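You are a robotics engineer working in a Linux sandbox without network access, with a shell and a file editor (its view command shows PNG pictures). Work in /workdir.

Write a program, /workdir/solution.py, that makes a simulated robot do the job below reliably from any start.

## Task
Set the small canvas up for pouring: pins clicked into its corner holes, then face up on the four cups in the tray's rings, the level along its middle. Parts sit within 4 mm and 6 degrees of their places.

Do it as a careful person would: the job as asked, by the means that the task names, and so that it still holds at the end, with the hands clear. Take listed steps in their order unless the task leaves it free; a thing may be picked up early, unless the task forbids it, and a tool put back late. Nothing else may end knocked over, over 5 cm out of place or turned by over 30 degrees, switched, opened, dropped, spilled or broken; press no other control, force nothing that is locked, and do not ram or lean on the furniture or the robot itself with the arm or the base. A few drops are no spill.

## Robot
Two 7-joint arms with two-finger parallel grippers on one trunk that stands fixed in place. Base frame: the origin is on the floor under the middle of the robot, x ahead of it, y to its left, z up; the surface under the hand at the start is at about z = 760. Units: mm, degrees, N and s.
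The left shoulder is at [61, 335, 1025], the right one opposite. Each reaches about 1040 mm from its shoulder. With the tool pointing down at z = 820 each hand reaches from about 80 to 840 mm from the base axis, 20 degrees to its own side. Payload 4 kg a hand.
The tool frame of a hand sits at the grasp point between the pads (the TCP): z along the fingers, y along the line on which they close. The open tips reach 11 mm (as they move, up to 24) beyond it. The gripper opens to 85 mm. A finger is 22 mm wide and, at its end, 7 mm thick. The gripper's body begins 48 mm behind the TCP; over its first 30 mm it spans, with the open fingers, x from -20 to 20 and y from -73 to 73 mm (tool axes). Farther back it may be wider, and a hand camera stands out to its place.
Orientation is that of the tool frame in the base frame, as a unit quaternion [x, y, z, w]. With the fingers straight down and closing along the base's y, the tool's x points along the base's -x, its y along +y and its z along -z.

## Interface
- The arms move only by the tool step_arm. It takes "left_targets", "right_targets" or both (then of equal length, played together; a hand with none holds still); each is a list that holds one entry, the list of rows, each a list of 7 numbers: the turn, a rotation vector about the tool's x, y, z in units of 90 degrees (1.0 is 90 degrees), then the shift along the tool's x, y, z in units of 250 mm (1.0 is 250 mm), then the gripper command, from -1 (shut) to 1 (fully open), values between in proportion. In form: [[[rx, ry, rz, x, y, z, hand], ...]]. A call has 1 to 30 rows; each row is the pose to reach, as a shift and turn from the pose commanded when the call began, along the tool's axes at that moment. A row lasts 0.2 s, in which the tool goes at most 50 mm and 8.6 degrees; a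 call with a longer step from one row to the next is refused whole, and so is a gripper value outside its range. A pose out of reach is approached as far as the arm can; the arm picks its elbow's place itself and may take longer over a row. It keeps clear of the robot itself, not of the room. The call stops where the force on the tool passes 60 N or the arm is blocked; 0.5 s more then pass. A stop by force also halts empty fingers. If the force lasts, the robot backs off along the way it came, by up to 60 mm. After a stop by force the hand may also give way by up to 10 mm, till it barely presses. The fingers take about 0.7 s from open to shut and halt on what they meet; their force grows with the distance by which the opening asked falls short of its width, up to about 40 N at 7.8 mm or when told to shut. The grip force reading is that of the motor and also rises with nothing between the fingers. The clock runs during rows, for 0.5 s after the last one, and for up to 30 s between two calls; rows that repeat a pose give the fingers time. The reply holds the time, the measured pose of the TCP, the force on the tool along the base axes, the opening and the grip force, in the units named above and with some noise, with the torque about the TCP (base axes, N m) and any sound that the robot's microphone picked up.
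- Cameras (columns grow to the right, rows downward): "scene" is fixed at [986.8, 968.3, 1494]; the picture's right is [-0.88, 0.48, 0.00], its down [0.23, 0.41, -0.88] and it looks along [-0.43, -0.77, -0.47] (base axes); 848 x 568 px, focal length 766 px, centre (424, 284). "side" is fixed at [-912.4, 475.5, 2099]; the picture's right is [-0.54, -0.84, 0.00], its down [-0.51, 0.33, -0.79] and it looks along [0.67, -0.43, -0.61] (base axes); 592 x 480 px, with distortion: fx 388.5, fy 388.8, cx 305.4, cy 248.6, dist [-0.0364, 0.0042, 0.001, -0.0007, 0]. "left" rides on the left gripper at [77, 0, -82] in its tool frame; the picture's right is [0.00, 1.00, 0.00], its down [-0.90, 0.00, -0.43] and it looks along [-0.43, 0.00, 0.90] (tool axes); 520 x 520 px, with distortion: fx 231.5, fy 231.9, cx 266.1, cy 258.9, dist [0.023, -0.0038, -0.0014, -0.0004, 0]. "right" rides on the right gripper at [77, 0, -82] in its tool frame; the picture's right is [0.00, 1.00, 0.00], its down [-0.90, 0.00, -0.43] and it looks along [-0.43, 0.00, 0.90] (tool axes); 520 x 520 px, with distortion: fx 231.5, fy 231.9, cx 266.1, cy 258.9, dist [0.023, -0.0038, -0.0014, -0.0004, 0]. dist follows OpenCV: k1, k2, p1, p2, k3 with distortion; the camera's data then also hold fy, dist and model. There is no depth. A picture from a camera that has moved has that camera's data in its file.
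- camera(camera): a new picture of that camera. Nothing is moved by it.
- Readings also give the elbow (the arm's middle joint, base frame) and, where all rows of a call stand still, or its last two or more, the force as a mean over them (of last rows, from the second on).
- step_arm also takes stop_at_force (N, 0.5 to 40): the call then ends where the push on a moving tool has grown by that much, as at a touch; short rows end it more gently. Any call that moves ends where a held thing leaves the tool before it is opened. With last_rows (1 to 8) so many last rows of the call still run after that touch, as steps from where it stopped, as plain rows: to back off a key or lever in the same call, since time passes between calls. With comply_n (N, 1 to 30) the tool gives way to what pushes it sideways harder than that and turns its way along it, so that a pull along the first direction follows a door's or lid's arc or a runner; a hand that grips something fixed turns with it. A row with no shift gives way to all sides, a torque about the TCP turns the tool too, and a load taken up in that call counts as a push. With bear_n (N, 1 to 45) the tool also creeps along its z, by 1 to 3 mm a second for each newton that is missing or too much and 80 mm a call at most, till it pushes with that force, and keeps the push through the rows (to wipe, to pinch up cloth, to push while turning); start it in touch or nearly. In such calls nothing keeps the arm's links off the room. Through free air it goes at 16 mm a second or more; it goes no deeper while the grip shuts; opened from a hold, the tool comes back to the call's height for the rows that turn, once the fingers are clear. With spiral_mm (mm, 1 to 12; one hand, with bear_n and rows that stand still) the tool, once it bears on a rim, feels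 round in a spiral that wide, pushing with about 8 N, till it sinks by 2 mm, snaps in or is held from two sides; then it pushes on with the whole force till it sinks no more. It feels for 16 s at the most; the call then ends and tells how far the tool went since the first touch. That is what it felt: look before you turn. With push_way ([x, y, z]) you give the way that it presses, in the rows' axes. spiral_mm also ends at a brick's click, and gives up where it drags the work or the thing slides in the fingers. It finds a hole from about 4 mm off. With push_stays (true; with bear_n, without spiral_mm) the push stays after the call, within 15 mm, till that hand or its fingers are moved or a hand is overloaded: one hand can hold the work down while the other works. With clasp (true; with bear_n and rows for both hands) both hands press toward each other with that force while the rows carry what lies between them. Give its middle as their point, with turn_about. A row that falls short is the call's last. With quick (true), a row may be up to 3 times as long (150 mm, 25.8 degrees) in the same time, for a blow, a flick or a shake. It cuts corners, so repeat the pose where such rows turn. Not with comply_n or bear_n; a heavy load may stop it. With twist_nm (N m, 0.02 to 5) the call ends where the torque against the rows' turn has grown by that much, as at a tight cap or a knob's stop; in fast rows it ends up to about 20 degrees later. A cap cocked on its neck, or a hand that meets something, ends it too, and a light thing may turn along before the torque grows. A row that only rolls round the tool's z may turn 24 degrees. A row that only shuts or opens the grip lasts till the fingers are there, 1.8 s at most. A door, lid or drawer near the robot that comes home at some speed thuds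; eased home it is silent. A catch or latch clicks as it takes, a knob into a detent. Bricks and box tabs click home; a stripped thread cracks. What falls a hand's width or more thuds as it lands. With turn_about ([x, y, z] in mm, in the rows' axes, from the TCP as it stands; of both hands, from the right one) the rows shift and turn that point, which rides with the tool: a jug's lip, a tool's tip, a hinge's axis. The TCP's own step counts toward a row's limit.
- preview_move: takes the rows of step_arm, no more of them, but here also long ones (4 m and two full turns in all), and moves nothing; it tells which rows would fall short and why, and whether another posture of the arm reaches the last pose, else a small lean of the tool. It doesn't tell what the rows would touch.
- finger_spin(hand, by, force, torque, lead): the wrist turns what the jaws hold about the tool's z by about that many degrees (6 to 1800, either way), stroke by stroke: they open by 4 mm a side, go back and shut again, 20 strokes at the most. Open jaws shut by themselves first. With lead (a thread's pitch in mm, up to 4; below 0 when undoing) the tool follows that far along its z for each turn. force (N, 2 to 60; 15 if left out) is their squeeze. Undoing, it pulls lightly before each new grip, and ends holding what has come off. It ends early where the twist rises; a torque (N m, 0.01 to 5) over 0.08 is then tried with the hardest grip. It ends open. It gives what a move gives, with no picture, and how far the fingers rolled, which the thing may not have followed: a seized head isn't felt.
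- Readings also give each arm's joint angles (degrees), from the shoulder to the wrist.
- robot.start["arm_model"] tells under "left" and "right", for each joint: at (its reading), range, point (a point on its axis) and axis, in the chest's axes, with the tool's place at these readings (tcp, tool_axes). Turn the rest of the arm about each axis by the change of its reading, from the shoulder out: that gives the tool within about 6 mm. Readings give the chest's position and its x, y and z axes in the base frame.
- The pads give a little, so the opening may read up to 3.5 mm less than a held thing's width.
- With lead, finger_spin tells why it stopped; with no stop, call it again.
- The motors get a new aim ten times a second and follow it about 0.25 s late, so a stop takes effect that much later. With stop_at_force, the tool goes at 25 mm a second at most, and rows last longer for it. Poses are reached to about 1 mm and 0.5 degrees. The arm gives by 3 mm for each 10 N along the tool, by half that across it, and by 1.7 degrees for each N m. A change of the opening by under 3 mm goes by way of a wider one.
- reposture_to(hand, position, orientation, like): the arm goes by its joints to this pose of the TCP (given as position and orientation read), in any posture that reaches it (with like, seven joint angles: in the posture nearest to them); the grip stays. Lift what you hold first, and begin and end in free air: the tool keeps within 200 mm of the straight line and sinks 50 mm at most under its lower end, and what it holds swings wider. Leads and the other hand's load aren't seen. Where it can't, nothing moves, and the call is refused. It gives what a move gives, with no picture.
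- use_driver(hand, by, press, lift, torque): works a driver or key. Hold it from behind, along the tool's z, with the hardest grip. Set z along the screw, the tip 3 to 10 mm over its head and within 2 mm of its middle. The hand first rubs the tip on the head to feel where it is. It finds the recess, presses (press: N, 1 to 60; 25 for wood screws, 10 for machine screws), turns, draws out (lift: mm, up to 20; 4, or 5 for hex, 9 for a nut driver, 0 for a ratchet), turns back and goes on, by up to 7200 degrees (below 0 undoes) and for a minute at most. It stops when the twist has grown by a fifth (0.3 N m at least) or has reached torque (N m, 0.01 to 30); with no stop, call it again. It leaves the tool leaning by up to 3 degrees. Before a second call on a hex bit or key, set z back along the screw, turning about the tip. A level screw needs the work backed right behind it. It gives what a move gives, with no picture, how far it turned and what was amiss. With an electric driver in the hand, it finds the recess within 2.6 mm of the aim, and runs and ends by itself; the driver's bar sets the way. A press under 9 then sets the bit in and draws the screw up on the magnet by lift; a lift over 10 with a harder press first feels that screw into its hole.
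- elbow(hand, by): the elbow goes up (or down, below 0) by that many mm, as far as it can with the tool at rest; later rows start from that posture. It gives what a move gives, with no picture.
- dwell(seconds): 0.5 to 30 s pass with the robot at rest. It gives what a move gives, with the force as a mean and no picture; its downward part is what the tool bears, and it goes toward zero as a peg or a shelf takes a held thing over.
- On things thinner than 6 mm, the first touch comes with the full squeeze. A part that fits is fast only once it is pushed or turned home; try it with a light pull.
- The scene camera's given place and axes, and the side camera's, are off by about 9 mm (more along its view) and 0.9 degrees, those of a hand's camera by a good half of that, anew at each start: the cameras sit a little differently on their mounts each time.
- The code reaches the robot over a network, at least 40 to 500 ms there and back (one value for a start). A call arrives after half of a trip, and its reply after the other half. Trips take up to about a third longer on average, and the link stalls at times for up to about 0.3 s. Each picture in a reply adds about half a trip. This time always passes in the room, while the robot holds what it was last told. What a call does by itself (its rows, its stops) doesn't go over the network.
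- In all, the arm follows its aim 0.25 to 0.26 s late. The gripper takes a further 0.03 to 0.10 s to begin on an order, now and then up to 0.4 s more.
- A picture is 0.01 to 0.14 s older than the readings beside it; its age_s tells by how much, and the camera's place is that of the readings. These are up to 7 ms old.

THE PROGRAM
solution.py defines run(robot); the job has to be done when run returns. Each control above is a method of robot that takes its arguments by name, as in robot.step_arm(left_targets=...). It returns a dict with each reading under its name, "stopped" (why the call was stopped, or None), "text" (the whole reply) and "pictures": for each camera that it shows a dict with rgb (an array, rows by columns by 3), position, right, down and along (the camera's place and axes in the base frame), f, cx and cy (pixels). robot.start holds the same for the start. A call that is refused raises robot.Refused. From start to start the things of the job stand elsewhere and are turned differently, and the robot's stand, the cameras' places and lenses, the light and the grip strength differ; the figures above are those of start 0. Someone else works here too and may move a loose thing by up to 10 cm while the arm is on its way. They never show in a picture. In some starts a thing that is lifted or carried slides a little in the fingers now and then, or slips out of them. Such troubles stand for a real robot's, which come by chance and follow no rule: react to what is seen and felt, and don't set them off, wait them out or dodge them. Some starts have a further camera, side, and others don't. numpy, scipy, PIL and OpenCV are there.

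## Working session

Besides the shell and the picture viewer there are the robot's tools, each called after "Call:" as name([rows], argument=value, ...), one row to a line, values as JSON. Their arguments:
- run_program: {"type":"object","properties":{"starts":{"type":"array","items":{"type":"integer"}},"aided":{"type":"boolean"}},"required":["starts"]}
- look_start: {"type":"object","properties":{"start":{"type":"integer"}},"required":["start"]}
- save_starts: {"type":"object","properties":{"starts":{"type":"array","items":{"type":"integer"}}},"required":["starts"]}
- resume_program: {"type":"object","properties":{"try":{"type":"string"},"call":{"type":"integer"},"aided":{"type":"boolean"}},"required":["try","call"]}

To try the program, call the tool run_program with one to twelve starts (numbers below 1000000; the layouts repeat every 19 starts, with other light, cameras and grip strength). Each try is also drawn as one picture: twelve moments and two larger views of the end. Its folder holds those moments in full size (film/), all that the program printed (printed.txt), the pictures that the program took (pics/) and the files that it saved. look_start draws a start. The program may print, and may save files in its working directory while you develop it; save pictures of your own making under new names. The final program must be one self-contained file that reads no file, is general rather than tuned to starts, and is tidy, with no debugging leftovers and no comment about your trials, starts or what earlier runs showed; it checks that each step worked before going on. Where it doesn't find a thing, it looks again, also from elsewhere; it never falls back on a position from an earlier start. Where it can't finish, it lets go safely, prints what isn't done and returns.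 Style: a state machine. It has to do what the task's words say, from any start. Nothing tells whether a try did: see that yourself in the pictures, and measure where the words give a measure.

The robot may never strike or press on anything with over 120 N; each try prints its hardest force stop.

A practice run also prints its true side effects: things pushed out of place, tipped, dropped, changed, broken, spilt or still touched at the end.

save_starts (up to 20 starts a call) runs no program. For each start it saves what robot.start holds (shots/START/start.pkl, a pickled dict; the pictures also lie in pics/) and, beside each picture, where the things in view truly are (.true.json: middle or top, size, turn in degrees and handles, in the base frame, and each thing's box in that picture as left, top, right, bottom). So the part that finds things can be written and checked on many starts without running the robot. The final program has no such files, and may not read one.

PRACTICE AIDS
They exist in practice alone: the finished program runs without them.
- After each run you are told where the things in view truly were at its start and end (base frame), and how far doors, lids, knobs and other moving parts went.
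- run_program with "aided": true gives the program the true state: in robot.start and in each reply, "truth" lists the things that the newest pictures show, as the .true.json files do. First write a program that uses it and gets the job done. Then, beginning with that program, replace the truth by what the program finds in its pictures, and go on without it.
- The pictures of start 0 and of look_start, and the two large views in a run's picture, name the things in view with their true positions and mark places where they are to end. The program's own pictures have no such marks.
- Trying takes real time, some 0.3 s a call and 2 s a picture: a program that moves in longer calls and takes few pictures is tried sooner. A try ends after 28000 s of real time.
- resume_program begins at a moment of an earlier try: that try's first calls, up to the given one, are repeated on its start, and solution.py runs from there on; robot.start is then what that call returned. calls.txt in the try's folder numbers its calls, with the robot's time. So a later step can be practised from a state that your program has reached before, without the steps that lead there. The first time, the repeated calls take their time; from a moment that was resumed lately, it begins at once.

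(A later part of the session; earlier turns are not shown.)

```bash
cd /workdir; cat lg.sh; W=190 ./lg.sh 038_start100011 384 476 | grep -v "   > fit " | head -120
```

```text
#!/bin/bash
# lg.sh RUN FROM TO : log lines between calls
awk -v a=$2 -v b=${3:-99999} '{ if ($1 ~ /^[0-9]+$/) n=$1; if (n>=a && n<=b) print }' runs/$1*/log.txt | sed 's/  */ /g; s/\[ /[/g; s/ \]/]/g' | cut -c1-${W:-230}
384 step l 8 t801 [643.3 -59.7 1037.1] yaw-160 z25 F [-0.2 -0.2 -0.4] w 50.4 0.0 [34 52 -32 36 48 88 108] 
385 camera left #92 CHECK
386 step l 18 t806 [655.5 35.8 1018.1] yaw-80 z12 F [0.2 0.2 -0.2] w 50.4 0.1 [11 52 -36 38 18 87 48] 
387 camera left #93 CHECK
388 step l 17 t810 [576.5 27.9 995.] yaw-40 z25 F [0.1 -0. -0.] w 50.4 0.1 [9 29 -28 88 15 42 0] 
389 camera left #94 CHECK
 > refit canvas_face_shape from <669.9 -49.6 855.4 y90.1 e0.2 z179.7> [<670.1 -50.1 854.6 y90.1 e0.1 z179.9> 0.97]
== 389 CHOOSE real 902
== 389 PICK_LEVEL real 902
390 step l 11 t814 [399.6 409.8 1059.] yaw0 z0 F [0.1 0.4 -0.1] w 50.4 0.0 [-20 6 -8 98 1 76 12] 
391 step r 7 t816 [431. -340.2 915.6] yaw20 z0 F [0.2 0.6 -0.8] w 35.9 0.1 [12 18 18 112 -7 51 29] 
392 camera right #95 PICK_LEVEL
393 step r 10 t819 [488.4 -316.6 926.9] yaw40 z25 F [0. -0.3 0.5] w 36.5 0.0 [20 39 17 80 4 83 34] 
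394 camera right #96 PICK_LEVEL
 > find_level [<485.0 -321.9 783.8 y72.5 e0.6 z0.7> 1.56]
 > find_level [None 0.00]
395 step r 15 t825 [487.5 -319.6 878.4] yaw-41 z11 F [0.8 1. -0.7] w 42.6 0.0 [28 37 36 96 -16 64 -28] 
396 step r 14 t828 [485.8 -321.6 839.8] yaw-107 z0 F [-0. 0.1 -0.3] w 42.0 0.2 [33 38 48 108 -37 51 -73] 
397 camera right #97 PICK_LEVEL
 > fit level_shape from <485.0 -321.9 783.8 y72.5 e0.6 z0.7> [<485.1 -322.1 783.8 y72.5 e0.6 z0.7> 0.53]
398 step r 5 t830 [484.5 -321.6 809.6] yaw-107 z0 F [0.1 -0.5 -0.1] w 42.5 0.1 [31 41 45 111 -40 46 -70] 
399 step r 2 t832 [485.8 -322.7 808.7] yaw-108 z0 F [0.3 -0.3 -0.8] w 42.5 0.1 [31 41 45 110 -40 46 -71] 
400 step r 2 t833 [485. -321.5 809.1] yaw-107 z0 F [-0.5 -0.3 0.5] w 42.5 0.1 [32 41 46 110 -41 46 -70] 
401 step r 3 t834 [485.1 -321.8 795.2] yaw-107 z0 F [-0.7 0. -0.4] w 42.0 0.0 [31 43 45 111 -42 45 -69] 
402 step r 3 t836 [484.9 -322. 795.1] yaw-108 z0 F [-0.1 0.2 -0.2] w 18.0 38.6 [31 43 45 111 -42 45 -69] 
403 step r 2 t837 [484.5 -321.4 820.7] yaw-108 z0 F [-0.3 0. -0.9] w 18.0 38.3 [33 40 48 110 -39 48 -72] 
== 403 LAY_LEVEL real 921
404 step r 13 t840 [567.5 -202. 911.9] yaw-91 z5 F [0.2 -0.1 -0.5] w 18.0 38.5 [38 45 47 77 -31 76 -82] 
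405 step r 12 t844 [669.9 -50.5 915.2] yaw-90 z1 F [-0.1 -0.1 1.3] w 18.0 39.0 [36 61 42 36 -36 91 -102] 
406 camera right #98 LAY_LEVEL
 T held level err(own axes) [0.39 -0.09 -22.86] true yaw/tilt -90.0 2 mine <669.9 -50.4 903.9 y90.4 e0.1 z0.1>
 > refit level_shape from <669.9 -50.4 903.9 y90.4 e0.1 z0.1> [<669.9 -50.4 903.9 y90.4 e0.1 z0.1> 0.13]
407 step r 3 t845 [671. -50.7 906.] yaw-90 z1 F [-1.5 -1.1 5.8] w 18.0 38.9 [36 61 42 38 -36 89 -101] 
408 step r 2 t846 [671.5 -50.1 904.5] yaw-90 z1 F [-1. -1.2 12.9] w 18.0 38.7 [36 62 42 36 -35 90 -102] 
409 step r 2 t848 [670.9 -49.8 904.3] yaw-90 z1 F [-1.4 -1.6 17.] w 18.0 38.1 [36 62 42 37 -35 89 -102] 
410 step r 2 t849 [670.3 -49.8 904.1] yaw-90 z1 F [-0.3 -1.9 22.8] w 18.0 39.0 [36 62 42 37 -35 89 -102] 
411 step r 2 t850 [670. -50.1 904.] yaw-90 z1 F [-2.2 -1.3 26.3] w 18.0 38.1 [36 61 42 38 -35 89 -102] 
412 step r 2 t851 [670.8 -49.6 903.9] yaw-90 z1 F [-2.5 -2.7 31.3] w 18.0 38.8 [36 62 42 37 -35 90 -102] 
413 step r 2 t852 [671. -49.9 903.7] yaw-90 z1 F [-4. -1.8 35.7] w 18.0 39.0 [36 62 42 37 -35 90 -102] 
!! LAY_LEVEL: the right hand doesn't come to its place
== 413 RECOVER real 944
414 step l 3 t854 [400.3 409.7 1059.2] yaw-0 z0 F [0. 0.1 -0.] w 64.5 0.0 [-20 6 -8 97 1 76 12] 
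415 step r 3 t856 [669.6 -51.1 923.9] yaw-90 z2 F [0.4 0.2 -0.6] w 18.0 38.7 [34 62 41 31 -35 95 -104] 
== 415 SURVEY real 949
416 step r 13 t859 [593.8 -245.1 998.1] yaw-48 z5 F [0.2 1. -1.1] w 18.0 39.0 [26 38 38 68 -26 84 -38] 
417 step r 12 t862 [529.7 -408.8 1060.5] yaw-0 z0 F [0.3 -0.6 -1.1] w 18.0 39.1 [9 25 30 75 -12 84 20] 
418 step l 4 t864 [452.7 404.7 1061.1] yaw0 z5 F [0.2 -0. 0.1] w 64.5 0.1 [-19 9 -8 94 0 72 11] 
419 camera left #99 SURVEY
 T held level err(own axes) [1.88 0.38 -22.] true yaw/tilt 0.0 8 mine <529.3 -408.8 1049.0 y179.7 e1.1 z1.2>
420 step l 6 t867 [603.8 402.4 1057.8] yaw-0 z8 F [0.7 -0.2 0.3] w 64.5 0.0 [-14 28 -10 68 4 76 4] 
421 camera left #100 SURVEY
 T held level err(own axes) [1.98 0.28 -22.1] true yaw/tilt 0.0 8 mine <529.4 -408.9 1049.1 y179.7 e1.1 z1.2>
422 step l 8 t869 [604.8 155.3 1063.2] yaw-0 z8 F [0.2 -0.4 -0.2] w 64.5 0.0 [13 32 -11 61 9 80 -23] 
423 camera left #101 SURVEY
 T held level err(own axes) [1.88 0.28 -22.1] true yaw/tilt 0.0 8 mine <529.3 -408.9 1049.1 y179.7 e1.1 z1.2>
424 step l 6 t872 [454.5 153.9 1058.4] yaw0 z5 F [-0.4 0. 0.] w 64.5 0.0 [15 14 -13 89 6 73 -29] 
425 camera left #102 SURVEY
 T held level err(own axes) [1.34 0.42 -22.67] true yaw/tilt 0.0 7 mine <528.6 -408.7 1049.7 y179.7 e0.7 z0.7>
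426 step l 9 t875 [400. 411. 1061.4] yaw-0 z0 F [0.5 1. 0.5] w 64.5 0.0 [-12 6 2 97 0 77 14] 
427 step r 8 t877 [454.4 -356.5 1060.4] yaw0 z5 F [-0.7 0.3 -0.7] w 18.0 38.5 [19 9 28 95 -5 72 10] 
428 camera right #103 SURVEY
 T held level err(own axes) [1.82 -0.2 -22.01] true yaw/tilt 0.0 3 mine <455.2 -356.4 1049.1 y-179.8 e-4.2 z4.3>
429 step r 10 t880 [603.9 -356.1 1058.8] yaw0 z8 F [0.4 0.2 -0.7] w 18.0 39.0 [13 28 28 71 -14 76 14] 
430 camera right #104 SURVEY
 T held level err(own axes) [1.26 -0.13 -21.58] true yaw/tilt 0.0 1 mine <605.4 -356.1 1047.6 y-179.6 e-7.7 z7.7>
431 step r 20 t885 [605.6 -106. 1060.4] yaw-0 z8 F [0. 0.4 -1.1] w 18.0 39.1 [36 35 26 58 -13 82 -14] 
432 camera right #105 SURVEY
 T held level err(own axes) [1.83 0.17 -22.09] true yaw/tilt 0.0 1 mine <607.0 -106.0 1049.1 y-179.9 e-7.3 z7.3>
433 step r 14 t889 [454.2 -106. 1061.1] yaw-0 z5 F [-0.3 -0. -0.7] w 18.0 38.5 [51 18 27 84 -6 76 -24] 
434 camera right #106 SURVEY
 T held level err(own axes) [1.6 0.04 -22.73] true yaw/tilt 0.0 3 mine <455.0 -106.0 1049.8 y179.7 e-4.1 z4.1>
435 step r 17 t893 [531.3 -410. 1059.8] yaw0 z0 F [-0.9 -0.3 0.] w 18.0 38.3 [11 25 34 76 -14 83 22] 
 > find_canvas <709.5 -33.2 840.0 y106.6 e3.4 z168.5>
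 > find_cork <535.3 210.5 776.0 y89.9 e0.0 z0.0>
 > find_cups [<613.0 -131.4 797.0 y-179.9 e-80.1 z99.7>]
== 435 CHOOSE real 1060
== 435 LEAVE_LEVEL real 1060
436 step r 11 t926 [532.6 -388.7 834.7] yaw0 z1 F [0. -0.1 -0.3] w 18.0 38.4 [10 38 27 99 -22 48 26] 
437 step r 6 t928 [534.2 -388.6 824.9] yaw0 z1 F [-0.3 -0.6 0.2] w 18.0 38.8 [10 39 26 99 -22 46 27] 2 : as much as was asked 
438 step r 3 t929 [534.2 -388.7 824.9] yaw0 z1 F [-0.1 0.2 0.] w 36.1 0.1 [10 39 26 99 -22 46 27] 
439 step r 3 t930 [533.2 -388. 870.] yaw0 z1 F [0.4 0.1 0.5] w 36.1 0.1 [11 35 28 97 -19 53 24] 
== 439 CHOOSE real 1081
== 439 REGRIP_CANVAS real 1081
440 step r 9 t933 [401.7 -410.1 1060.6] yaw-0 z0 F [-0.6 0. -0.3] w 36.1 0.0 [13 6 30 98 -3 77 17] 
441 step l 13 t936 [642. 23.1 1012.3] yaw-40 z12 F [0.4 -0.7 -0.4] w 64.5 0.0 [21 43 -14 52 7 75 9] 
442 camera left #107 REGRIP_CANVAS
443 step l 17 t941 [593. -76. 989.5] yaw20 z25 F [0.2 -0.2 0.2] w 64.5 0.1 [52 45 11 55 16 70 -70] 
444 camera left #108 REGRIP_CANVAS
445 step l 17 t945 [703.8 0.5 1031.9] yaw100 z25 F [0.2 -0.2 0.] w 64.5 0.1 [19 54 3 28 -25 86 -118] 
446 camera left #109 REGRIP_CANVAS
 > refit canvas_face_shape from <709.5 -33.2 840.0 y106.6 e3.4 z168.5> [<709.5 -33.4 840.1 y106.6 e3.5 z168.6> 0.96]
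447 step l 13 t949 [538.7 222.6 1048.] yaw48 z12 F [-0.1 0.2 0.6] w 64.5 0.0 [5 20 -2 82 -10 71 -52] 
448 step l 12 t952 [398.7 409.1 1060.4] yaw0 z0 F [0.3 -0.4 -0.3] w 64.5 0.0 [-14 6 0 98 0 76 13] 
449 step r 19 t957 [491.5 -232.8 957.5] yaw-165 z92 F [0.7 0.2 -0.6] w 43.9 0.0 [52 64 9 83 55 106 54] 
450 step r 18 t961 [571.3 -74.6 867.1] yaw-74 z79 F [0. -0.1 -0.6] w 43.9 0.1 [52 63 20 136 160 88 63] 
451 step r 3 t963 [607.8 -65.7 861.7] yaw-73 z80 F [0.3 1. 0.1] w 43.9 0.0 [50 63 22 130 163 84 64] 
452 step r 5 t965 [639.7 -55.3 853.3] yaw-74 z79 F [0.9 -0.1 0.2] w 43.9 0.0 [49 64 22 124 164 78 66] 
453 step r 3 t967 [639.9 -55. 853.8] yaw-73 z79 F [-0.3 0.3 0.8] w 18.1 38.5 [49 64 22 124 164 78 66] 
454 step r 5 t968 [638.2 -55.2 868.6] yaw-73 z90 F [0. 0. -1.5] w 18.1 39.0 [51 71 22 122 155 91 66] 
455 step r 3 t970 [638.5 -55.2 869.] yaw-73 z90 F [0. 0. -2.] w 18.1 38.6 [51 71 23 122 155 91 66] 
== 455 SURVEY real 1110
456 step r 13 t973 [621.2 -192.2 914.1] yaw-99 z92 F [0.2 0.3 -1.2] w 18.1 38.8 [52 66 20 128 130 86 68] 
457 step r 12 t976 [607.4 -302.7 884.3] yaw-120 z90 F [-0.3 0.4 -1.2] w 18.1 38.7 [47 68 18 124 113 78 74] 
458 step l 4 t978 [454.5 404.4 1060.3] yaw0 z5 F [0.7 -0.2 0.1] w 64.5 0.0 [-12 10 -1 93 -1 72 11] 
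459 camera left #110 SURVEY
 T held canvas err(own axes) [0.69 0.13 -0.65] true yaw/tilt 60.0 180 mine <671.5 -339.5 884.3 y60.1 e0.5 z179.5>
460 step l 6 t980 [605.1 403.9 1058.9] yaw-0 z8 F [0.7 0. 0.2] w 64.5 0.0 [-9 28 -1 68 -1 76 9] 
461 camera left #111 SURVEY
 T held canvas err(own axes) [0.68 0.13 0.35] true yaw/tilt 60.0 180 mine <671.5 -339.5 884.3 y60.1 e0.5 z179.5>
462 step l 8 t982 [604.7 154. 1061.6] yaw0 z8 F [-0.2 -0.4 0.5] w 64.5 0.0 [18 31 -2 62 4 79 -21] 
463 camera left #112 SURVEY
 T held canvas err(own axes) [0.73 0.22 0.35] true yaw/tilt 60.0 180 mine <671.4 -339.5 884.3 y60.1 e0.5 z179.5>
464 step l 6 t985 [454.8 154.8 1058.7] yaw-0 z5 F [-0.5 0.3 -0.5] w 64.5 0.0 [22 14 -5 89 3 73 -27] 
465 camera left #113 SURVEY
 T held canvas err(own axes) [0.56 0.32 -0.65] true yaw/tilt 60.0 180 mine <671.4 -339.3 884.3 y60.1 e0.5 z179.5>
466 step l 8 t988 [398.5 410.3 1061.4] yaw-0 z0 F [-0.3 0.2 -0.5] w 64.5 0.1 [-5 6 10 98 -1 77 14] 
467 step l 13 t991 [604.9 6.1 959.] yaw-40 z12 F [0.6 -0.4 0.] w 64.5 0.0 [25 40 -9 66 5 62 7] 
468 camera left #114 SURVEY
 T held canvas err(own axes) [0.37 0.15 0.04] true yaw/tilt 60.0 180 mine <671.7 -339.2 885.0 y60.2 e0.2 z179.6>
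469 step l 12 t994 [624.9 -39.5 969.7] yaw-98 z15 F [0.3 0. -1.1] w 64.5 0.1 [34 51 -14 44 24 80 53] 
```

```bash
cd /workdir && wc -l src/*.py && cat src/00_head.py src/a_geom.py src/c_room.py && cat cfg.py
```

```text
    23 src/00_head.py
   101 src/a_geom.py
    83 src/b_kin.py
    76 src/c_room.py
   195 src/d_view.py
   127 src/e_fit.py
   231 src/f_things.py
   131 src/g_pin.py
   206 src/h_arm.py
   127 src/i_scene.py
   156 src/j_grips.py
   758 src/k_job.py
  2214 total
"""Sets a small canvas up for pouring, as a state machine (see Job).

The left hand clicks the four pins into the corner holes of the canvas, which lies face down. The right hand
stands the cups in the tray's rings. The left hand then lifts the canvas and passes it to the right one, which
turns it face up and lays it on the cups. Last, the level is laid along the canvas's middle.

Everything is found with the hand cameras, by fitting the things' shapes to the pictures. Each step is checked by
sight or touch; after a setback the hands draw back, the table is surveyed again and the job goes on from there.
Units are mm, degrees and N.
"""

from collections import Counter
from contextlib import suppress
from dataclasses import dataclass, replace
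from enum import Enum, auto
from functools import cached_property, lru_cache
from itertools import product

import cv2
import numpy as np
from scipy import ndimage
from scipy.spatial.transform import Rotation

# ---------------------------------------------------------------- geometry

UP = np.array([0.0, 0.0, 1.0])


def unit(v):
    v = np.asarray(v, float)
    return v / np.maximum(np.linalg.norm(v, axis=-1, keepdims=True), 1e-12)


def turn(axis, degrees):
    """Rotation matrices about one axis, by one angle or an array of them."""
    return Rotation.from_rotvec(np.multiply.outer(np.radians(degrees), unit(axis))).as_matrix()


def rot_y(degrees):
    return turn([0, 1, 0], degrees)


def rot_z(degrees):
    return turn(UP, degrees)


def rotvec(matrix):
    """Rotation vector in degrees."""
    return Rotation.from_matrix(matrix).as_rotvec(degrees=True)


def heading(degrees):
    a = np.radians(degrees)
    return np.stack([np.cos(a), np.sin(a), np.zeros_like(a)], -1)


def azimuth(v):
    return float(np.degrees(np.arctan2(v[1], v[0])))


def wrap(degrees, period=360.0):
    return (degrees + period / 2) % period - period / 2


def angle_between(a, b):
    return float(np.degrees(np.arccos(np.clip(unit(a) @ unit(b), -1, 1))))


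def align(a, b):
    """The smallest rotation that takes direction a to direction b."""
    return Rotation.align_vectors([unit(b)], [unit(a)])[0].as_matrix()


def hand_down(yaw, lean=0.0):
    """Tool axes with the camera on the side of `yaw`; a positive lean lifts the camera's side."""
    return rot_z(yaw) @ np.diag([1.0, -1.0, -1.0]) @ rot_y(lean)


class Pose:
    """A rigid frame: place p and axes R (columns)."""

    def __init__(self, p=(0, 0, 0), R=None):
        self.p = np.array(p, float)
        self.R = np.eye(3) if R is None else np.array(R, float)

    def __matmul__(self, other):
        return Pose(self.p + self.R @ other.p, self.R @ other.R)

    def inv(self):
        return Pose(-self.R.T @ self.p, self.R.T)

    def out(self, points):
        """Own coordinates to outer ones."""
        return np.asarray(points, float) @ self.R.T + self.p

    def into(self, points):
        return (np.asarray(points, float) - self.p) @ self.R

    def shifted(self, by):
        return Pose(self.p + by, self.R)

    def raised(self, height):
        return self.shifted(height * UP)

    def back(self, distance):
        return self.shifted(-distance * self.R[:, 2])

    def nudged(self, x):
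        """Shifted (mm) and turned (degrees) in its own axes by the six numbers x."""
        return self @ Pose(x[:3], Rotation.from_rotvec(x[3:], degrees=True).as_matrix())

    def gap(self, other):
        """Distance in mm and angle in degrees."""
        return np.linalg.norm(self.p - other.p), np.linalg.norm(rotvec(self.R.T @ other.R))

    def toward(self, other, share):
        w = rotvec(self.R.T @ other.R) * share
        return Pose(self.p + share * (other.p - self.p), self.R @ Rotation.from_rotvec(w, degrees=True).as_matrix())

    @property
    def yaw(self):
        return azimuth(self.R[:, 0])


# ---------------------------------------------------------------- room to move

TABLE_Z, BOARD_Z = 760.0, 768.0
OPEN = 85.0


def grid(*axes):
    return np.stack(np.meshgrid(*axes, indexing="ij"), -1).reshape(-1, len(axes)).astype(float)


def tip_reach(opening):
    """How far the fingertips stand out beyond the TCP."""
    return float(np.interp(opening, [0, 18, 30, 45, 65, 85], [23.9, 24.2, 23.3, 21.8, 17.6, 11.0]))


def finger_points(opening):
    """Points on the skin of the finger on the tool's +y side."""
    tip, inner = tip_reach(opening), opening / 2
    return np.vstack([grid(np.array([-1, -0.35, 0.35, 1]) * half, [inner, inner + thick], [tip - depth])
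                      for depth, half, thick in ((0, 11, 7), (6, 11, 8), (11, 11, 12), (22, 11, 13), (33, 14, 17),
                                                 (45, 17, 31))]
                     + [grid([-19, 0, 19], [inner / 2, 64 + opening / 9], [-58, -75])])


@lru_cache(maxsize=None)
def hand_points(opening):
    """Points on the skin of hand and wrist, in the tool's frame."""
    side = [finger_points(opening), grid([-20, 0, 20], [0, 20], [-48]),
            grid([-56, -32], [0, 16], [-83, -120]), grid([64, 88], [0, 14], [-83]), grid([100], [0, 14], [-104]),
            grid([60, 85], [0, 25, 48], [-140, -172])]
    round_side = heading(np.arange(0, 181, 30.0))
    side += [radius * round_side + [0, 0, z] for z, radius in ((-103, 38), (-165, 40), (-230, 46), (-320, 55))]
    side = np.vstack(side)
    return np.vstack([side, side * [1, -1, 1]])


class Block:
    """An upright prism that stands on the table: a rectangle (half sizes) grown by a radius, solid or just a wall."""

    def __init__(self, centre, yaw, half, top, radius=0.0, wall=None):
        self.frame, self.half = Pose([*centre[:2], top], rot_z(yaw)), np.array(half, float)
        self.radius, self.wall, self.extent = radius, wall, np.hypot(*half) + radius

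    def across(self, points):
        """Distance from the ground plan; below 0 inside."""
        across = self._outside(np.abs(self.frame.into(points)[..., :2]) - self.half) - self.radius
        return across if self.wall is None else np.maximum(across, -across - self.wall)

    def distance(self, points):
        return self._outside(np.stack([self.across(points), points[..., 2] - self.frame.p[2]], -1))

    @staticmethod
    def _outside(excess):
        return np.linalg.norm(np.maximum(excess, 0), axis=-1) + np.minimum(excess.max(-1), 0)


def distances(blocks, points):
    """How far each point is from the table or the nearest block, up to 40 mm."""
    least = np.minimum(points[..., 2] - TABLE_Z, 40.0)
    for block in blocks:
        offset = points - block.frame.p
        near = (offset[..., 2] < 40) & (np.hypot(offset[..., 0], offset[..., 1]) < block.extent + 40)
        if near.any():
            least[near] = np.minimum(least[near], block.distance(points[near]))
    return least


def clearance(blocks, points):
    return distances(blocks, points).min()


def hand_room(blocks, poses, openings):
    """The room left round the hand in each pose; the farther a part is from the fingertips, the more it needs."""
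    skins = np.array([hand_points(round(opening)) for opening in openings])
    points = np.array([pose.out(skin) for pose, skin in zip(poses, skins)])
    return (distances(blocks, points) - 0.07 * np.maximum(15 - skins[..., 2], 0)).min(1)
"""Dev only. Fault injection by the thousands of the start number:
1: cups tipped on purpose (no pins)   2: pins dropped   3: canvas (left), level dropped   4: canvas (right) dropped
5: cups dropped on their way (no pins)   6: everything once, at random"""
from lib import *
CALL=0; TRY='031'; NOINJECT=True; STEPS=170
GLARE={100007:'right'}
def stop(job,px,s):
    k=s//1000
    if CALL and px.n>CALL+STEPS: return True
    if NOINJECT and not CALL: return False
    return k in(1,5) and job.scene.tray is not None and job.scene.cups_stand() or k==2 and len(job.clicked)==4
def before(job,px,s):
    k=s//1000; rng=np.random.default_rng(s)
    if s in GLARE:
        import lib
        arm=getattr(job,GLARE[s]); arm.dazzled=True; d0=lib.developed
        lib.developed=lambda rgb,cast: d0(np.clip(np.asarray(rgb)*1.7,0,255).astype(np.uint8) if cast is arm.cast else rgb,cast)
    if k==0 or k>9 or NOINJECT: return
    Job.MOST_SETBACKS=16 if k in(1,2,5) else 7
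    if k in(1,5):
        c0=Job.choose
        def choose(self):
            st=c0(self); return State.PICK_CUP if st in(State.PICK_PIN,State.PRESS_PIN) else st
        Job.choose=choose
    if k==1:
        p0=Job.place_cup; left=[3]; n=[0]
        def place_cup(self):
            n[0]+=1
            if left[0] and n[0]%2:
                left[0]-=1; arm=self.holder('cup'); sc=self.scene
                for _ in range(200):
                    p=sc.bench.out([rng.uniform(-110,130),rng.uniform(-470,100),45]); P=Pose(p,rot_z(rng.uniform(0,360))@rot_y(65))
                    g=next(clear_grips(arm,[Grip(P@Pose(R=rot_z(a))@arm.hold.inv(),80,arm.hold) for a in range(0,360,20)],sc.blocks(),4),None)
                    if g and clearance(sc.blocks(),P.out(LOADS['cup']))>4: break
                px.note('INJECT tip at',p); arm.travel(g.tool,sc.blocks()); arm.held=None; arm.set_fingers(85); arm.rise(60); raise Setback('injected')
            return p0(self)
        Job.place_cup=place_cup; return
    U=rng.uniform
    plan={2:[('pin','left',U(10,500)),None,('pin','left',U(10,250)),None,('pin','left',U(200,700))],
          3:[('canvas','left',20+s%10*22),('level',None,30+s%10*40)],
          4:[('canvas','right',30+s%10*65),('level',None,390-s%10*40)],
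          5:[('cup',None,U(20,330)),None,('cup',None,U(20,330)),None,('cup',None,U(20,330)),None,('cup',None,U(20,330))],
          6:[('pin','left',U(10,400)),('cup',None,U(20,330)),('canvas','left',U(10,200)),('level',None,U(20,350))]}[k]
    gone={'left':0.,'right':0.}; s0=Arm.step; h0=Job.shut
    def shut(self,arm,*a):
        h0(self,arm,*a); gone[arm.side]=0.
        if plan and plan[0] is None: plan.pop(0); gone[arm.side]=-1e9
    Job.shut=shut
    def step(arm,steps,**o):
        if arm.held and plan and plan[0] and plan[0][0]==arm.held and plan[0][1] in(None,arm.side) and not o:
            last=Pose()
            for i,st in enumerate(steps):
                d,a=last.gap(st); gone[arm.side]+=d+0.6*a; last=st
                if gone[arm.side]>plan[0][2]:
                    px.note('INJECT drop',plan.pop(0),(arm.pose@st).p); steps=list(steps)+[steps[-1]]*6
                    rows=[[*map(float,rotvec(x.R)/90),*map(float,x.p/250),(min(85,arm.width+(16 if arm.held!='canvas' else 30)) if i<=j<i+5 else arm.opening)/42.5-1] for j,x in enumerate(steps)][:30]
                    arm.rig.call('step_arm',**{f'{arm.side}_targets':[rows]}); return s0(arm,[Pose()]*3)
        return s0(arm,steps,**o)
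    Arm.step=step
```

```bash
cd /workdir && sed -n 1,400p src/k_job.py
```

```text
# ---------------------------------------------------------------- the job

class State(Enum):
    SURVEY = auto()
    CHOOSE = auto()
    PICK_PIN = auto()
    FREE_PIN = auto()
    TURN_PIN = auto()
    SEAT_PIN = auto()
    PRESS_PIN = auto()
    PICK_CUP = auto()
    STAND_CUP = auto()
    PLACE_CUP = auto()
    LIFT_CANVAS = auto()
    PASS_CANVAS = auto()
    LAY_CANVAS = auto()
    REGRIP_CANVAS = auto()
    PICK_LEVEL = auto()
    LEAVE_LEVEL = auto()
    STAND_LEVEL = auto()
    LAY_LEVEL = auto()
    CHECK = auto()
    RECOVER = auto()
    FINISH = auto()
    GIVE_UP = auto()
    DONE = auto()


def first(options, failure):
    option = next(iter(options), None)
    if option is None:
        raise Setback(failure)
    return option


def require(condition, failure):
    if not condition:
        raise Setback(failure)


class Job:
    """The state machine. Each state is a method of the same name that returns the next state."""

    MOST_SETBACKS, MOST_VISITS = 12, 24

    def __init__(self, robot):
        self.rig = Rig(robot)
        self.left, self.right = self.arms = Arm(self.rig, "left"), Arm(self.rig, "right")
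        self.scene = Scene()
        self.state = State.SURVEY
        self.clicked = set()                # corners whose pin is known to be home
        self.setbacks, self.visits = 0, Counter()

    def advance(self):
        self.visits[self.state] += 1
        if self.state is not State.CHOOSE and self.visits[self.state] > self.MOST_VISITS:
            self.state = State.GIVE_UP
        try:
            self.state = getattr(self, self.state.name.lower())()
        except Setback as setback:
            self.setbacks, self.scene.hovering = self.setbacks + 1, []
            print(f"{self.state.name}: {setback}")
            self.state = State.RECOVER if self.setbacks < self.MOST_SETBACKS else State.GIVE_UP

    # ------------------------------------------------------------ looking round

    def look_round(self):
        """Pictures of the whole table, each time from slightly different places."""
        scene, views = self.scene, []
        shift = 35 * (self.setbacks % 3 > 0) * heading(137.0 * self.setbacks)
        for arm in self.arms:
            self.park(arm)
        for arm in self.arms:
            if arm.held != "canvas":
                for x, y, lean in ((480, 380, 5), (630, 380, 8), (630, 130, 8), (480, 130, 5)):
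                    arm.travel(Pose([x, y * arm.sign, 1060] + shift, hand_down(0, lean)), scene.blocks(), rest=2)
                    views.append(arm.look())
                    for holder in self.arms:
                        if holder.held:
                            views[-1].hide((holder.pose @ holder.hold).out(LOADS[holder.held]))
                if self.other(arm).dazzled and not arm.held and not scene.hovering:
                    views += arm.inspect([600, -250 * arm.sign, BOARD_Z] + shift, 370, scene.blocks(), 4, spin=0.2)
                self.park(arm)
        return views

    def inspect(self, arm, point, distance, count=2):
        """Close pictures from a hand; if its camera is dazzled, the other hand stands in where it can."""
        other = self.other(arm)
        if arm.dazzled and not other.held:
            self.park(arm)
            with suppress(Setback):
                return other.inspect(point, distance, self.scene.blocks(), count)
        self.park(other)
        return arm.inspect(point, distance, self.scene.blocks(), count)

    def look_at_tray(self, distance, count):
        """Closer pictures of the tray, if a hand is free to take them."""
        scene = self.scene
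        blocks = scene.blocks() + [Block(scene.tray.p, 0, [200, 500], 860)]
        for arm in sorted(self.free_arms(), key=lambda arm: arm.dazzled):
            views = arm.inspect(scene.tray.p, distance, blocks, count)
            self.park(arm)
            return views
        return []

    def survey(self):
        scene, views = self.scene, self.look_round()
        if scene.tray is None:
            self.calibrate(find_tray(views))
        scene.board = scene.board or find_board(views)
        require(scene.board, "the board isn't in sight")
        if self.holder("canvas"):
            views += self.look_at_tray(280, 2)
        else:
            scene.canvas = find_canvas(clearest(views), scene.may_hold_canvas, scene.canvas)
            require(scene.canvas, "the canvas isn't in sight")
            scene.cork = find_cork(views, scene.is_work_area, scene.canvas)
            scene.level = None if self.holder("level") else self.search_level(views)
        if not scene.hidden_rings():
            tray = find_tray(views)
            require(tray, "the tray isn't in sight")
            scene.tray = fit(tray_shape, same_way(tray, scene.tray), views, FLAT, (5, 3, 2))[0]
        if not scene.canvas_rests_on_cups():
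            scene.cups = self.search_cups(clearest(views))
        if face_down(scene.canvas):
            scene.filled = {corner for corner in range(4) if pin_in_hole(views, scene.hole(corner))}
            self.clicked &= scene.filled
            scene.pins = find_pins(views, scene.may_hold_loose_pin)
        return State.CHOOSE

    def calibrate(self, tray):
        """Find how each hand camera sits on its mount, from pictures of the tray's rings."""
        require(tray, "the tray isn't in sight")
        blocks = [Block(tray.p, 0, [230, 900], 825), Block(tray.p + [420, 0, 0], 0, [240, 900], 895)]
        for arm in self.arms:
            views = arm.inspect(tray.p, 230, blocks, 5, spin=0.5)
            arm.travel(arm.home, blocks)
            arm.mount[:] = 0
            tray, share = fit(tray_shape, tray, views, [10, 10, 0.2, 0, 0, 4], (14, 8, 4, 2, 2), arm.mount)
            require(share > 0.8, f"the {arm.side} camera's pictures of the tray don't agree")
        self.scene.tray = tray

    def choose(self):
        """The next step, from what is known of the table and the hands."""
        scene = self.scene
        if self.holder("pin"):
            return State.TURN_PIN
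        if self.holder("cup"):
            return State.STAND_CUP
        if self.holder("level"):
            return State.LEAVE_LEVEL
        if self.holds_bar():
            return State.PASS_CANVAS
        if face_down(scene.canvas) and len(self.clicked) < 4:
            return State.PRESS_PIN if scene.filled - self.clicked else State.PICK_PIN
        if not scene.cups_stand() and not scene.hidden_rings():
            return State.PICK_CUP
        if self.holder("canvas"):
            return State.LAY_CANVAS
        if face_down(scene.canvas):
            return State.LIFT_CANVAS
        if not scene.cups_stand() or not sits(scene.canvas, scene.canvas_place(), self.tolerance(State.REGRIP_CANVAS)):
            return State.REGRIP_CANVAS
        if not sits(scene.level, scene.level_place(), self.tolerance(State.LAY_LEVEL)):
            return State.PICK_LEVEL
        return State.FINISH

    def tolerance(self, state):
        """How far off its place a thing may be left: well within what the task allows, but more with each try."""
        return min(2.3 + 0.3 * self.visits[state], 3.8)

    def recover(self):
        """Draw the hands back from whatever they were at."""
        if self.left.held == self.right.held == "canvas" and self.right.holds():
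            self.left.held = None
        for arm in self.arms:
            if not arm.holds():
                arm.held = None
                if arm.opening < arm.width + 8:
                    arm.set_fingers(min(OPEN, max(arm.width, arm.grasp_width) + 14))
                if arm.pose.R[2, 2] > -0.4:
                    arm.move(arm.pose.back(50), Arm.SLOW)
            if arm.pose.p[2] < 920 or arm.pose.R[2, 2] < -0.4 and arm.pose.p[2] < 1000:
                arm.rise(50)
        return State.PASS_CANVAS if self.holds_bar() else State.SURVEY

    def finish(self):
        for arm in self.arms:
            self.park(arm)
        print("The canvas is set up for pouring.")
        return State.DONE

    def give_up(self):
        """Put down what the hands hold, take them away, and tell what is missing."""
        scene = self.scene
        for arm in self.arms:
            try:
                if arm.holds():
                    self.put_down(arm)
                arm.rise(max(0.0, arm.home.p[2] - arm.pose.p[2]))
            except Setback as setback:
                print(f"While letting go: {setback}")
        cups_stand = scene.tray is not None and scene.cups_stand()
        canvas_sits = cups_stand and sits(scene.canvas, scene.canvas_place())
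        steps = {"pins in the canvas": len(self.clicked) == 4, "cups in the rings": cups_stand,
                 "canvas on the cups": canvas_sits,
                 "level on the canvas": canvas_sits and sits(scene.level, scene.level_place())}
        print("Not done:", ", ".join(step for step, done in steps.items() if not done) or "parking the hands")
        return State.DONE

    # ------------------------------------------------------------ taking and leaving

    def take(self, arm, grip, name, still_there):
        """Come down on a thing, look once more, and shut the fingers on it."""
        arm.opening = grip.opening
        arm.travel(grip.tool.raised(45), self.scene.blocks(), then=[grip.tool], rest=2)
        require(arm.dazzled or still_there(arm.look()), f"the {name} has moved")
        require(arm.lower(grip.tool.raised(14), 5) < 4, f"something is in the way to the {name}")
        arm.settle(grip.tool.raised(14))
        require(arm.lower(grip.tool, 4) < 3, f"the fingers don't get round the {name}")
        arm.settle(grip.tool, 1.0)
        self.shut(arm, name, grip, Pose((grip.tool @ grip.hold).p, arm.pose.R @ grip.hold.R))

    def shut(self, arm, name, grip, thing):
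        """Shut the fingers on a thing; they draw it to their middle."""
        arm.set_fingers(max(0.0, grip.width - grip.squeeze))
        require(abs(arm.width - grip.width + 1) < grip.play and arm.width > arm.opening + 2, f"the fingers missed the {name}")
        arm.held, arm.hold, arm.grasp_width = name, arm.pose.inv() @ thing, arm.width
        arm.hold.p[1] = grip.hold.p[1]

    def placing(self, arm, pose, opening, yaws=range(0, 360, 15), least=0.3):
        """The tool pose that brings the held thing to a pose with the least turning."""
        options = [replace(grip, merit=-0.05 * arm.pose.gap(grip.tool)[1])
                   for grip in placings(arm.hold, pose, opening, yaws)]
        grips = clear_grips(arm, options, self.scene.blocks(), least, lift=35)
        return first(grips, f"the {arm.held} can't be brought to its place").tool

    def set_down(self, arm, place, force, tolerance):
        """Bring the held thing to a pose from above, until it bears on what is under it. Tells how high it stays."""
        home = place @ arm.hold.inv()
        arm.move(home.raised(11), Arm.SLOW)
        arm.settle(home.raised(10))
        for tries_left in (3, 2, 1, 0):
            arm.lower(home.raised(-3), force)
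            if np.linalg.norm((arm.pose.p - home.p)[:2]) < tolerance or not tries_left:
                return arm.pose.p[2] - home.p[2]
            arm.move(home.shifted([0, 0, max(arm.pose.p[2] - home.p[2], 0) + 6]), Arm.SLOW)

    def release(self, arm, opening, rise=45):
        """Open the fingers and take them away: a level hand goes back first."""
        arm.held = None
        arm.set_fingers(opening)
        if arm.pose.R[2, 2] > -0.4:
            arm.move(arm.pose.back(50), Arm.SLOW)
        arm.rise(rise)

    def put_down(self, arm):
        """Set the held thing down flat on the freest place in reach. Gives its pose there."""
        thing = arm.pose @ arm.hold
        top = max([*thing.R.T, *-thing.R.T], key=lambda axis: axis[2])
        tool = Pose(R=align(top, UP) @ arm.pose.R)
        tool.p = -(tool @ arm.hold).p * [1, 1, 0] - tool.out(arm.skin())[:, 2].min() * UP
        poses = (tool.shifted(place) for place in self.scene.free_places(thing.p, 80, 0))
        pose = first((pose for pose in poses if reach_ease(arm, pose) > 0), f"there is no place for the {arm.held}")
        arm.travel(pose.raised(40), self.scene.blocks(), then=[pose])
        arm.lower(pose.raised(-3), 2)
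        thing = arm.pose @ arm.hold
        self.release(arm, min(OPEN, arm.width + 18))
        return thing

    def holder(self, name):
        return next((arm for arm in self.arms if arm.held == name), None)

    def holds_bar(self):
        """Whether the left hand holds the canvas from above."""
        return self.left.held == "canvas" and abs(self.left.hold.R[2, 2]) > 0.7

    def free_arms(self):
        return [arm for arm in (self.right, self.left) if not arm.held]

    def other(self, arm):
        return self.right if arm is self.left else self.left

    def park(self, arm):
        """Take a hand out of the way; what it holds stays over the table, and the canvas level."""
        scene = self.scene
        if arm.held == "canvas":
            scene.hovering, laying = [], self.laying(arm, arm.hold)
            require(laying, "the tray is out of reach")
            place = laying @ arm.hold
            waits = (Pose(place.p + [0, arm.sign * aside, height], rot_z(arm.sign * swing) @ place.R) @ arm.hold.inv()
                     for aside, swing, height in product((290, 240, 190), (0, 30, 60), (30, 60, 90)))
            wait = first((wait for wait in waits if arm.kin.plan([wait, laying])[0] > 0
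                          and clearance(scene.blocks(), wait.out(arm.skin())) > 15), "the canvas has no place to wait")
            if arm.pose.gap(wait)[0] > 10:
                arm.travel(wait, scene.blocks(), then=[laying], margin=12)
            scene.hovering = [arm.room_taken()]
        elif arm.pose.gap(arm.home)[0] > 30:
            arm.travel(arm.home.shifted([130 * bool(arm.held), 0, 0]), scene.blocks())

    def look_at_load(self, arm, views, shape, slack, good):
        """Measure how far the held thing has slid between the pads. Tells whether it is still about there."""
        thing, share = refit(shape, arm.pose @ arm.hold, views, slack, good + 0.25)
        if share > good:
            arm.hold = arm.pose.inv() @ thing
        return share > good or views[0].dazzled

    # ------------------------------------------------------------ pins

    def look_at_pin(self, pin):
        """Measure a pin from close by; it becomes the first of the scene's pins."""
        scene = self.scene
        views = self.left.inspect(pin.p, 185, scene.blocks(), 3)
        near = find_pins(views, scene.may_hold_loose_pin, centre=pin.p[:2], half=(55, 55))
        near.sort(key=lambda new: new.gap(pin)[0])
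        scene.pins = near + [other for other in scene.pins if np.abs(other.p - pin.p).max() > 50
                             and all(other.gap(new)[0] > 12 for new in near)]
        return first(near, "the pin is no longer where it was seen")

    def slanting_grip(self, pin):
        """A grip with which the pin can go straight into a hole."""
        return next(clear_grips(self.left, pin_grips(pin, (45, 35, 55)), self.scene.blocks(pin)), None)

    def steep_grip(self, pin):
        """Any grip with which the pin can be laid down better."""
        across = list(pin_grips(pin, (0, 20, -20, -45), (7, 4.5, 3), (0, 13, -13), (0, 8, -8)))
        lengthwise, blocks = list(pin_end_grips(pin)), self.scene.blocks(pin)
        return next((replace(grip, play=6.5) for least in (1.2, 0.3) for grips in (across, lengthwise)
                     for grip in clear_grips(self.left, grips, blocks, least)), None)

    def pick_pin(self):
        scene, arm = self.scene, self.left

        def handiness(pin):
            slanting = self.slanting_grip(pin)
            grip = slanting or self.steep_grip(pin)
            return grip.merit + 20 * bool(slanting) if grip else -np.inf

        def still_there(view):
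            seen, merit = PinOutlines([view], pin.p).fit(pin, [2, 2, 0.3, 0, 1, 4], (1.0, 0.5))
            return merit > 0.3 and seen.gap(pin)[0] < 3

        require(scene.pins, "no loose pin is in sight")
        pin = self.look_at_pin(max(scene.pins, key=handiness))
        grip = self.slanting_grip(pin)
        direct = grip is not None and grip.merit > 10
        if direct:
            self.look_at_canvas()
        else:
            grip = self.steep_grip(pin)
        if grip is None:
            return State.FREE_PIN
        self.take(arm, grip, "pin", still_there)
        scene.pins.remove(pin)
        arm.rise(30)
        return State.SEAT_PIN if direct else State.TURN_PIN

    def free_pin(self):
        """Roll the pin just looked at, which leaves the fingers no room, out into the open under their tips."""
        scene, arm, pin = self.scene, self.left, self.scene.pins[0]
        body, ways = pin.out(grid([-9, 0, 9], [0], [0])), (pin.R[:, 1], -pin.R[:, 1])
        way = max(ways, key=lambda way: sum(scene.room_round(body + by * way, pin).min() for by in (3, 8, 16)))
        touch = first(clear_grips(arm, pin_touches(pin), scene.blocks(pin), -1.5), "the fingers can't get at the pin")
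        arm.opening = touch.opening
        arm.travel(touch.tool.raised(15), scene.blocks(), then=[touch.tool])
        arm.settle(touch.tool.raised(5), 1.0)
        arm.lower(touch.tool.raised(-5), 1.5)
        arm.move(arm.pose.shifted(22 * way), (3.0, 3.0), bear_n=3)
        arm.rise(30)
        return State.PICK_PIN

    def look_at_canvas(self):
        scene = self.scene
        views = self.left.inspect(scene.canvas.p, 235, scene.blocks(), 2, (-12, 0, 12, 25))
        canvas, share = refit(canvas_back_shape, scene.canvas, views, [6, 6, 0.3, 0.3, 0.3, 3], 0.75)
        require(share > 0.55, "the canvas is no longer where it was seen")
        scene.canvas = canvas
        return views

    def turn_pin(self):
        """Lay the held pin on a free place, pointing so that a slanting grip can take it."""
        scene, arm = self.scene, self.left
        blocks, opening = scene.blocks(), max(30, arm.width + 12)

        def layings():
            for place in scene.free_places(arm.pose.p, 47, 22):
                for yaw in (180, 225, 135, 270, 90):
                    pin = pin_pose(place + (PIN_RADIUS + 0.6) * UP, heading(yaw))
                    swings = [pin_pose(pin.p, heading(yaw + by)) for by in (-15, 15)]
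                    if all(next(clear_grips(arm, pin_grips(swung, (45,), (7,)), blocks), None) for swung in swings):
                        yield from ((pin, grip) for grip in clear_grips(arm, placings(arm.hold, pin, opening, [0]), blocks))

        pin, laying = first(layings(), "there is no free place for the pin")
        arm.travel(laying.tool.raised(25), blocks, then=[laying.tool], rest=2)
        self.look_at_load(arm, [arm.look()], held_pin_shape, [1, 0.3, 0.5, 0, 0, 0], 0.6)
        arm.lower((pin @ arm.hold.inv()).raised(-1.5), 2)
        self.release(arm, opening)
        scene.pins.append(pin)
        return State.CHOOSE
```

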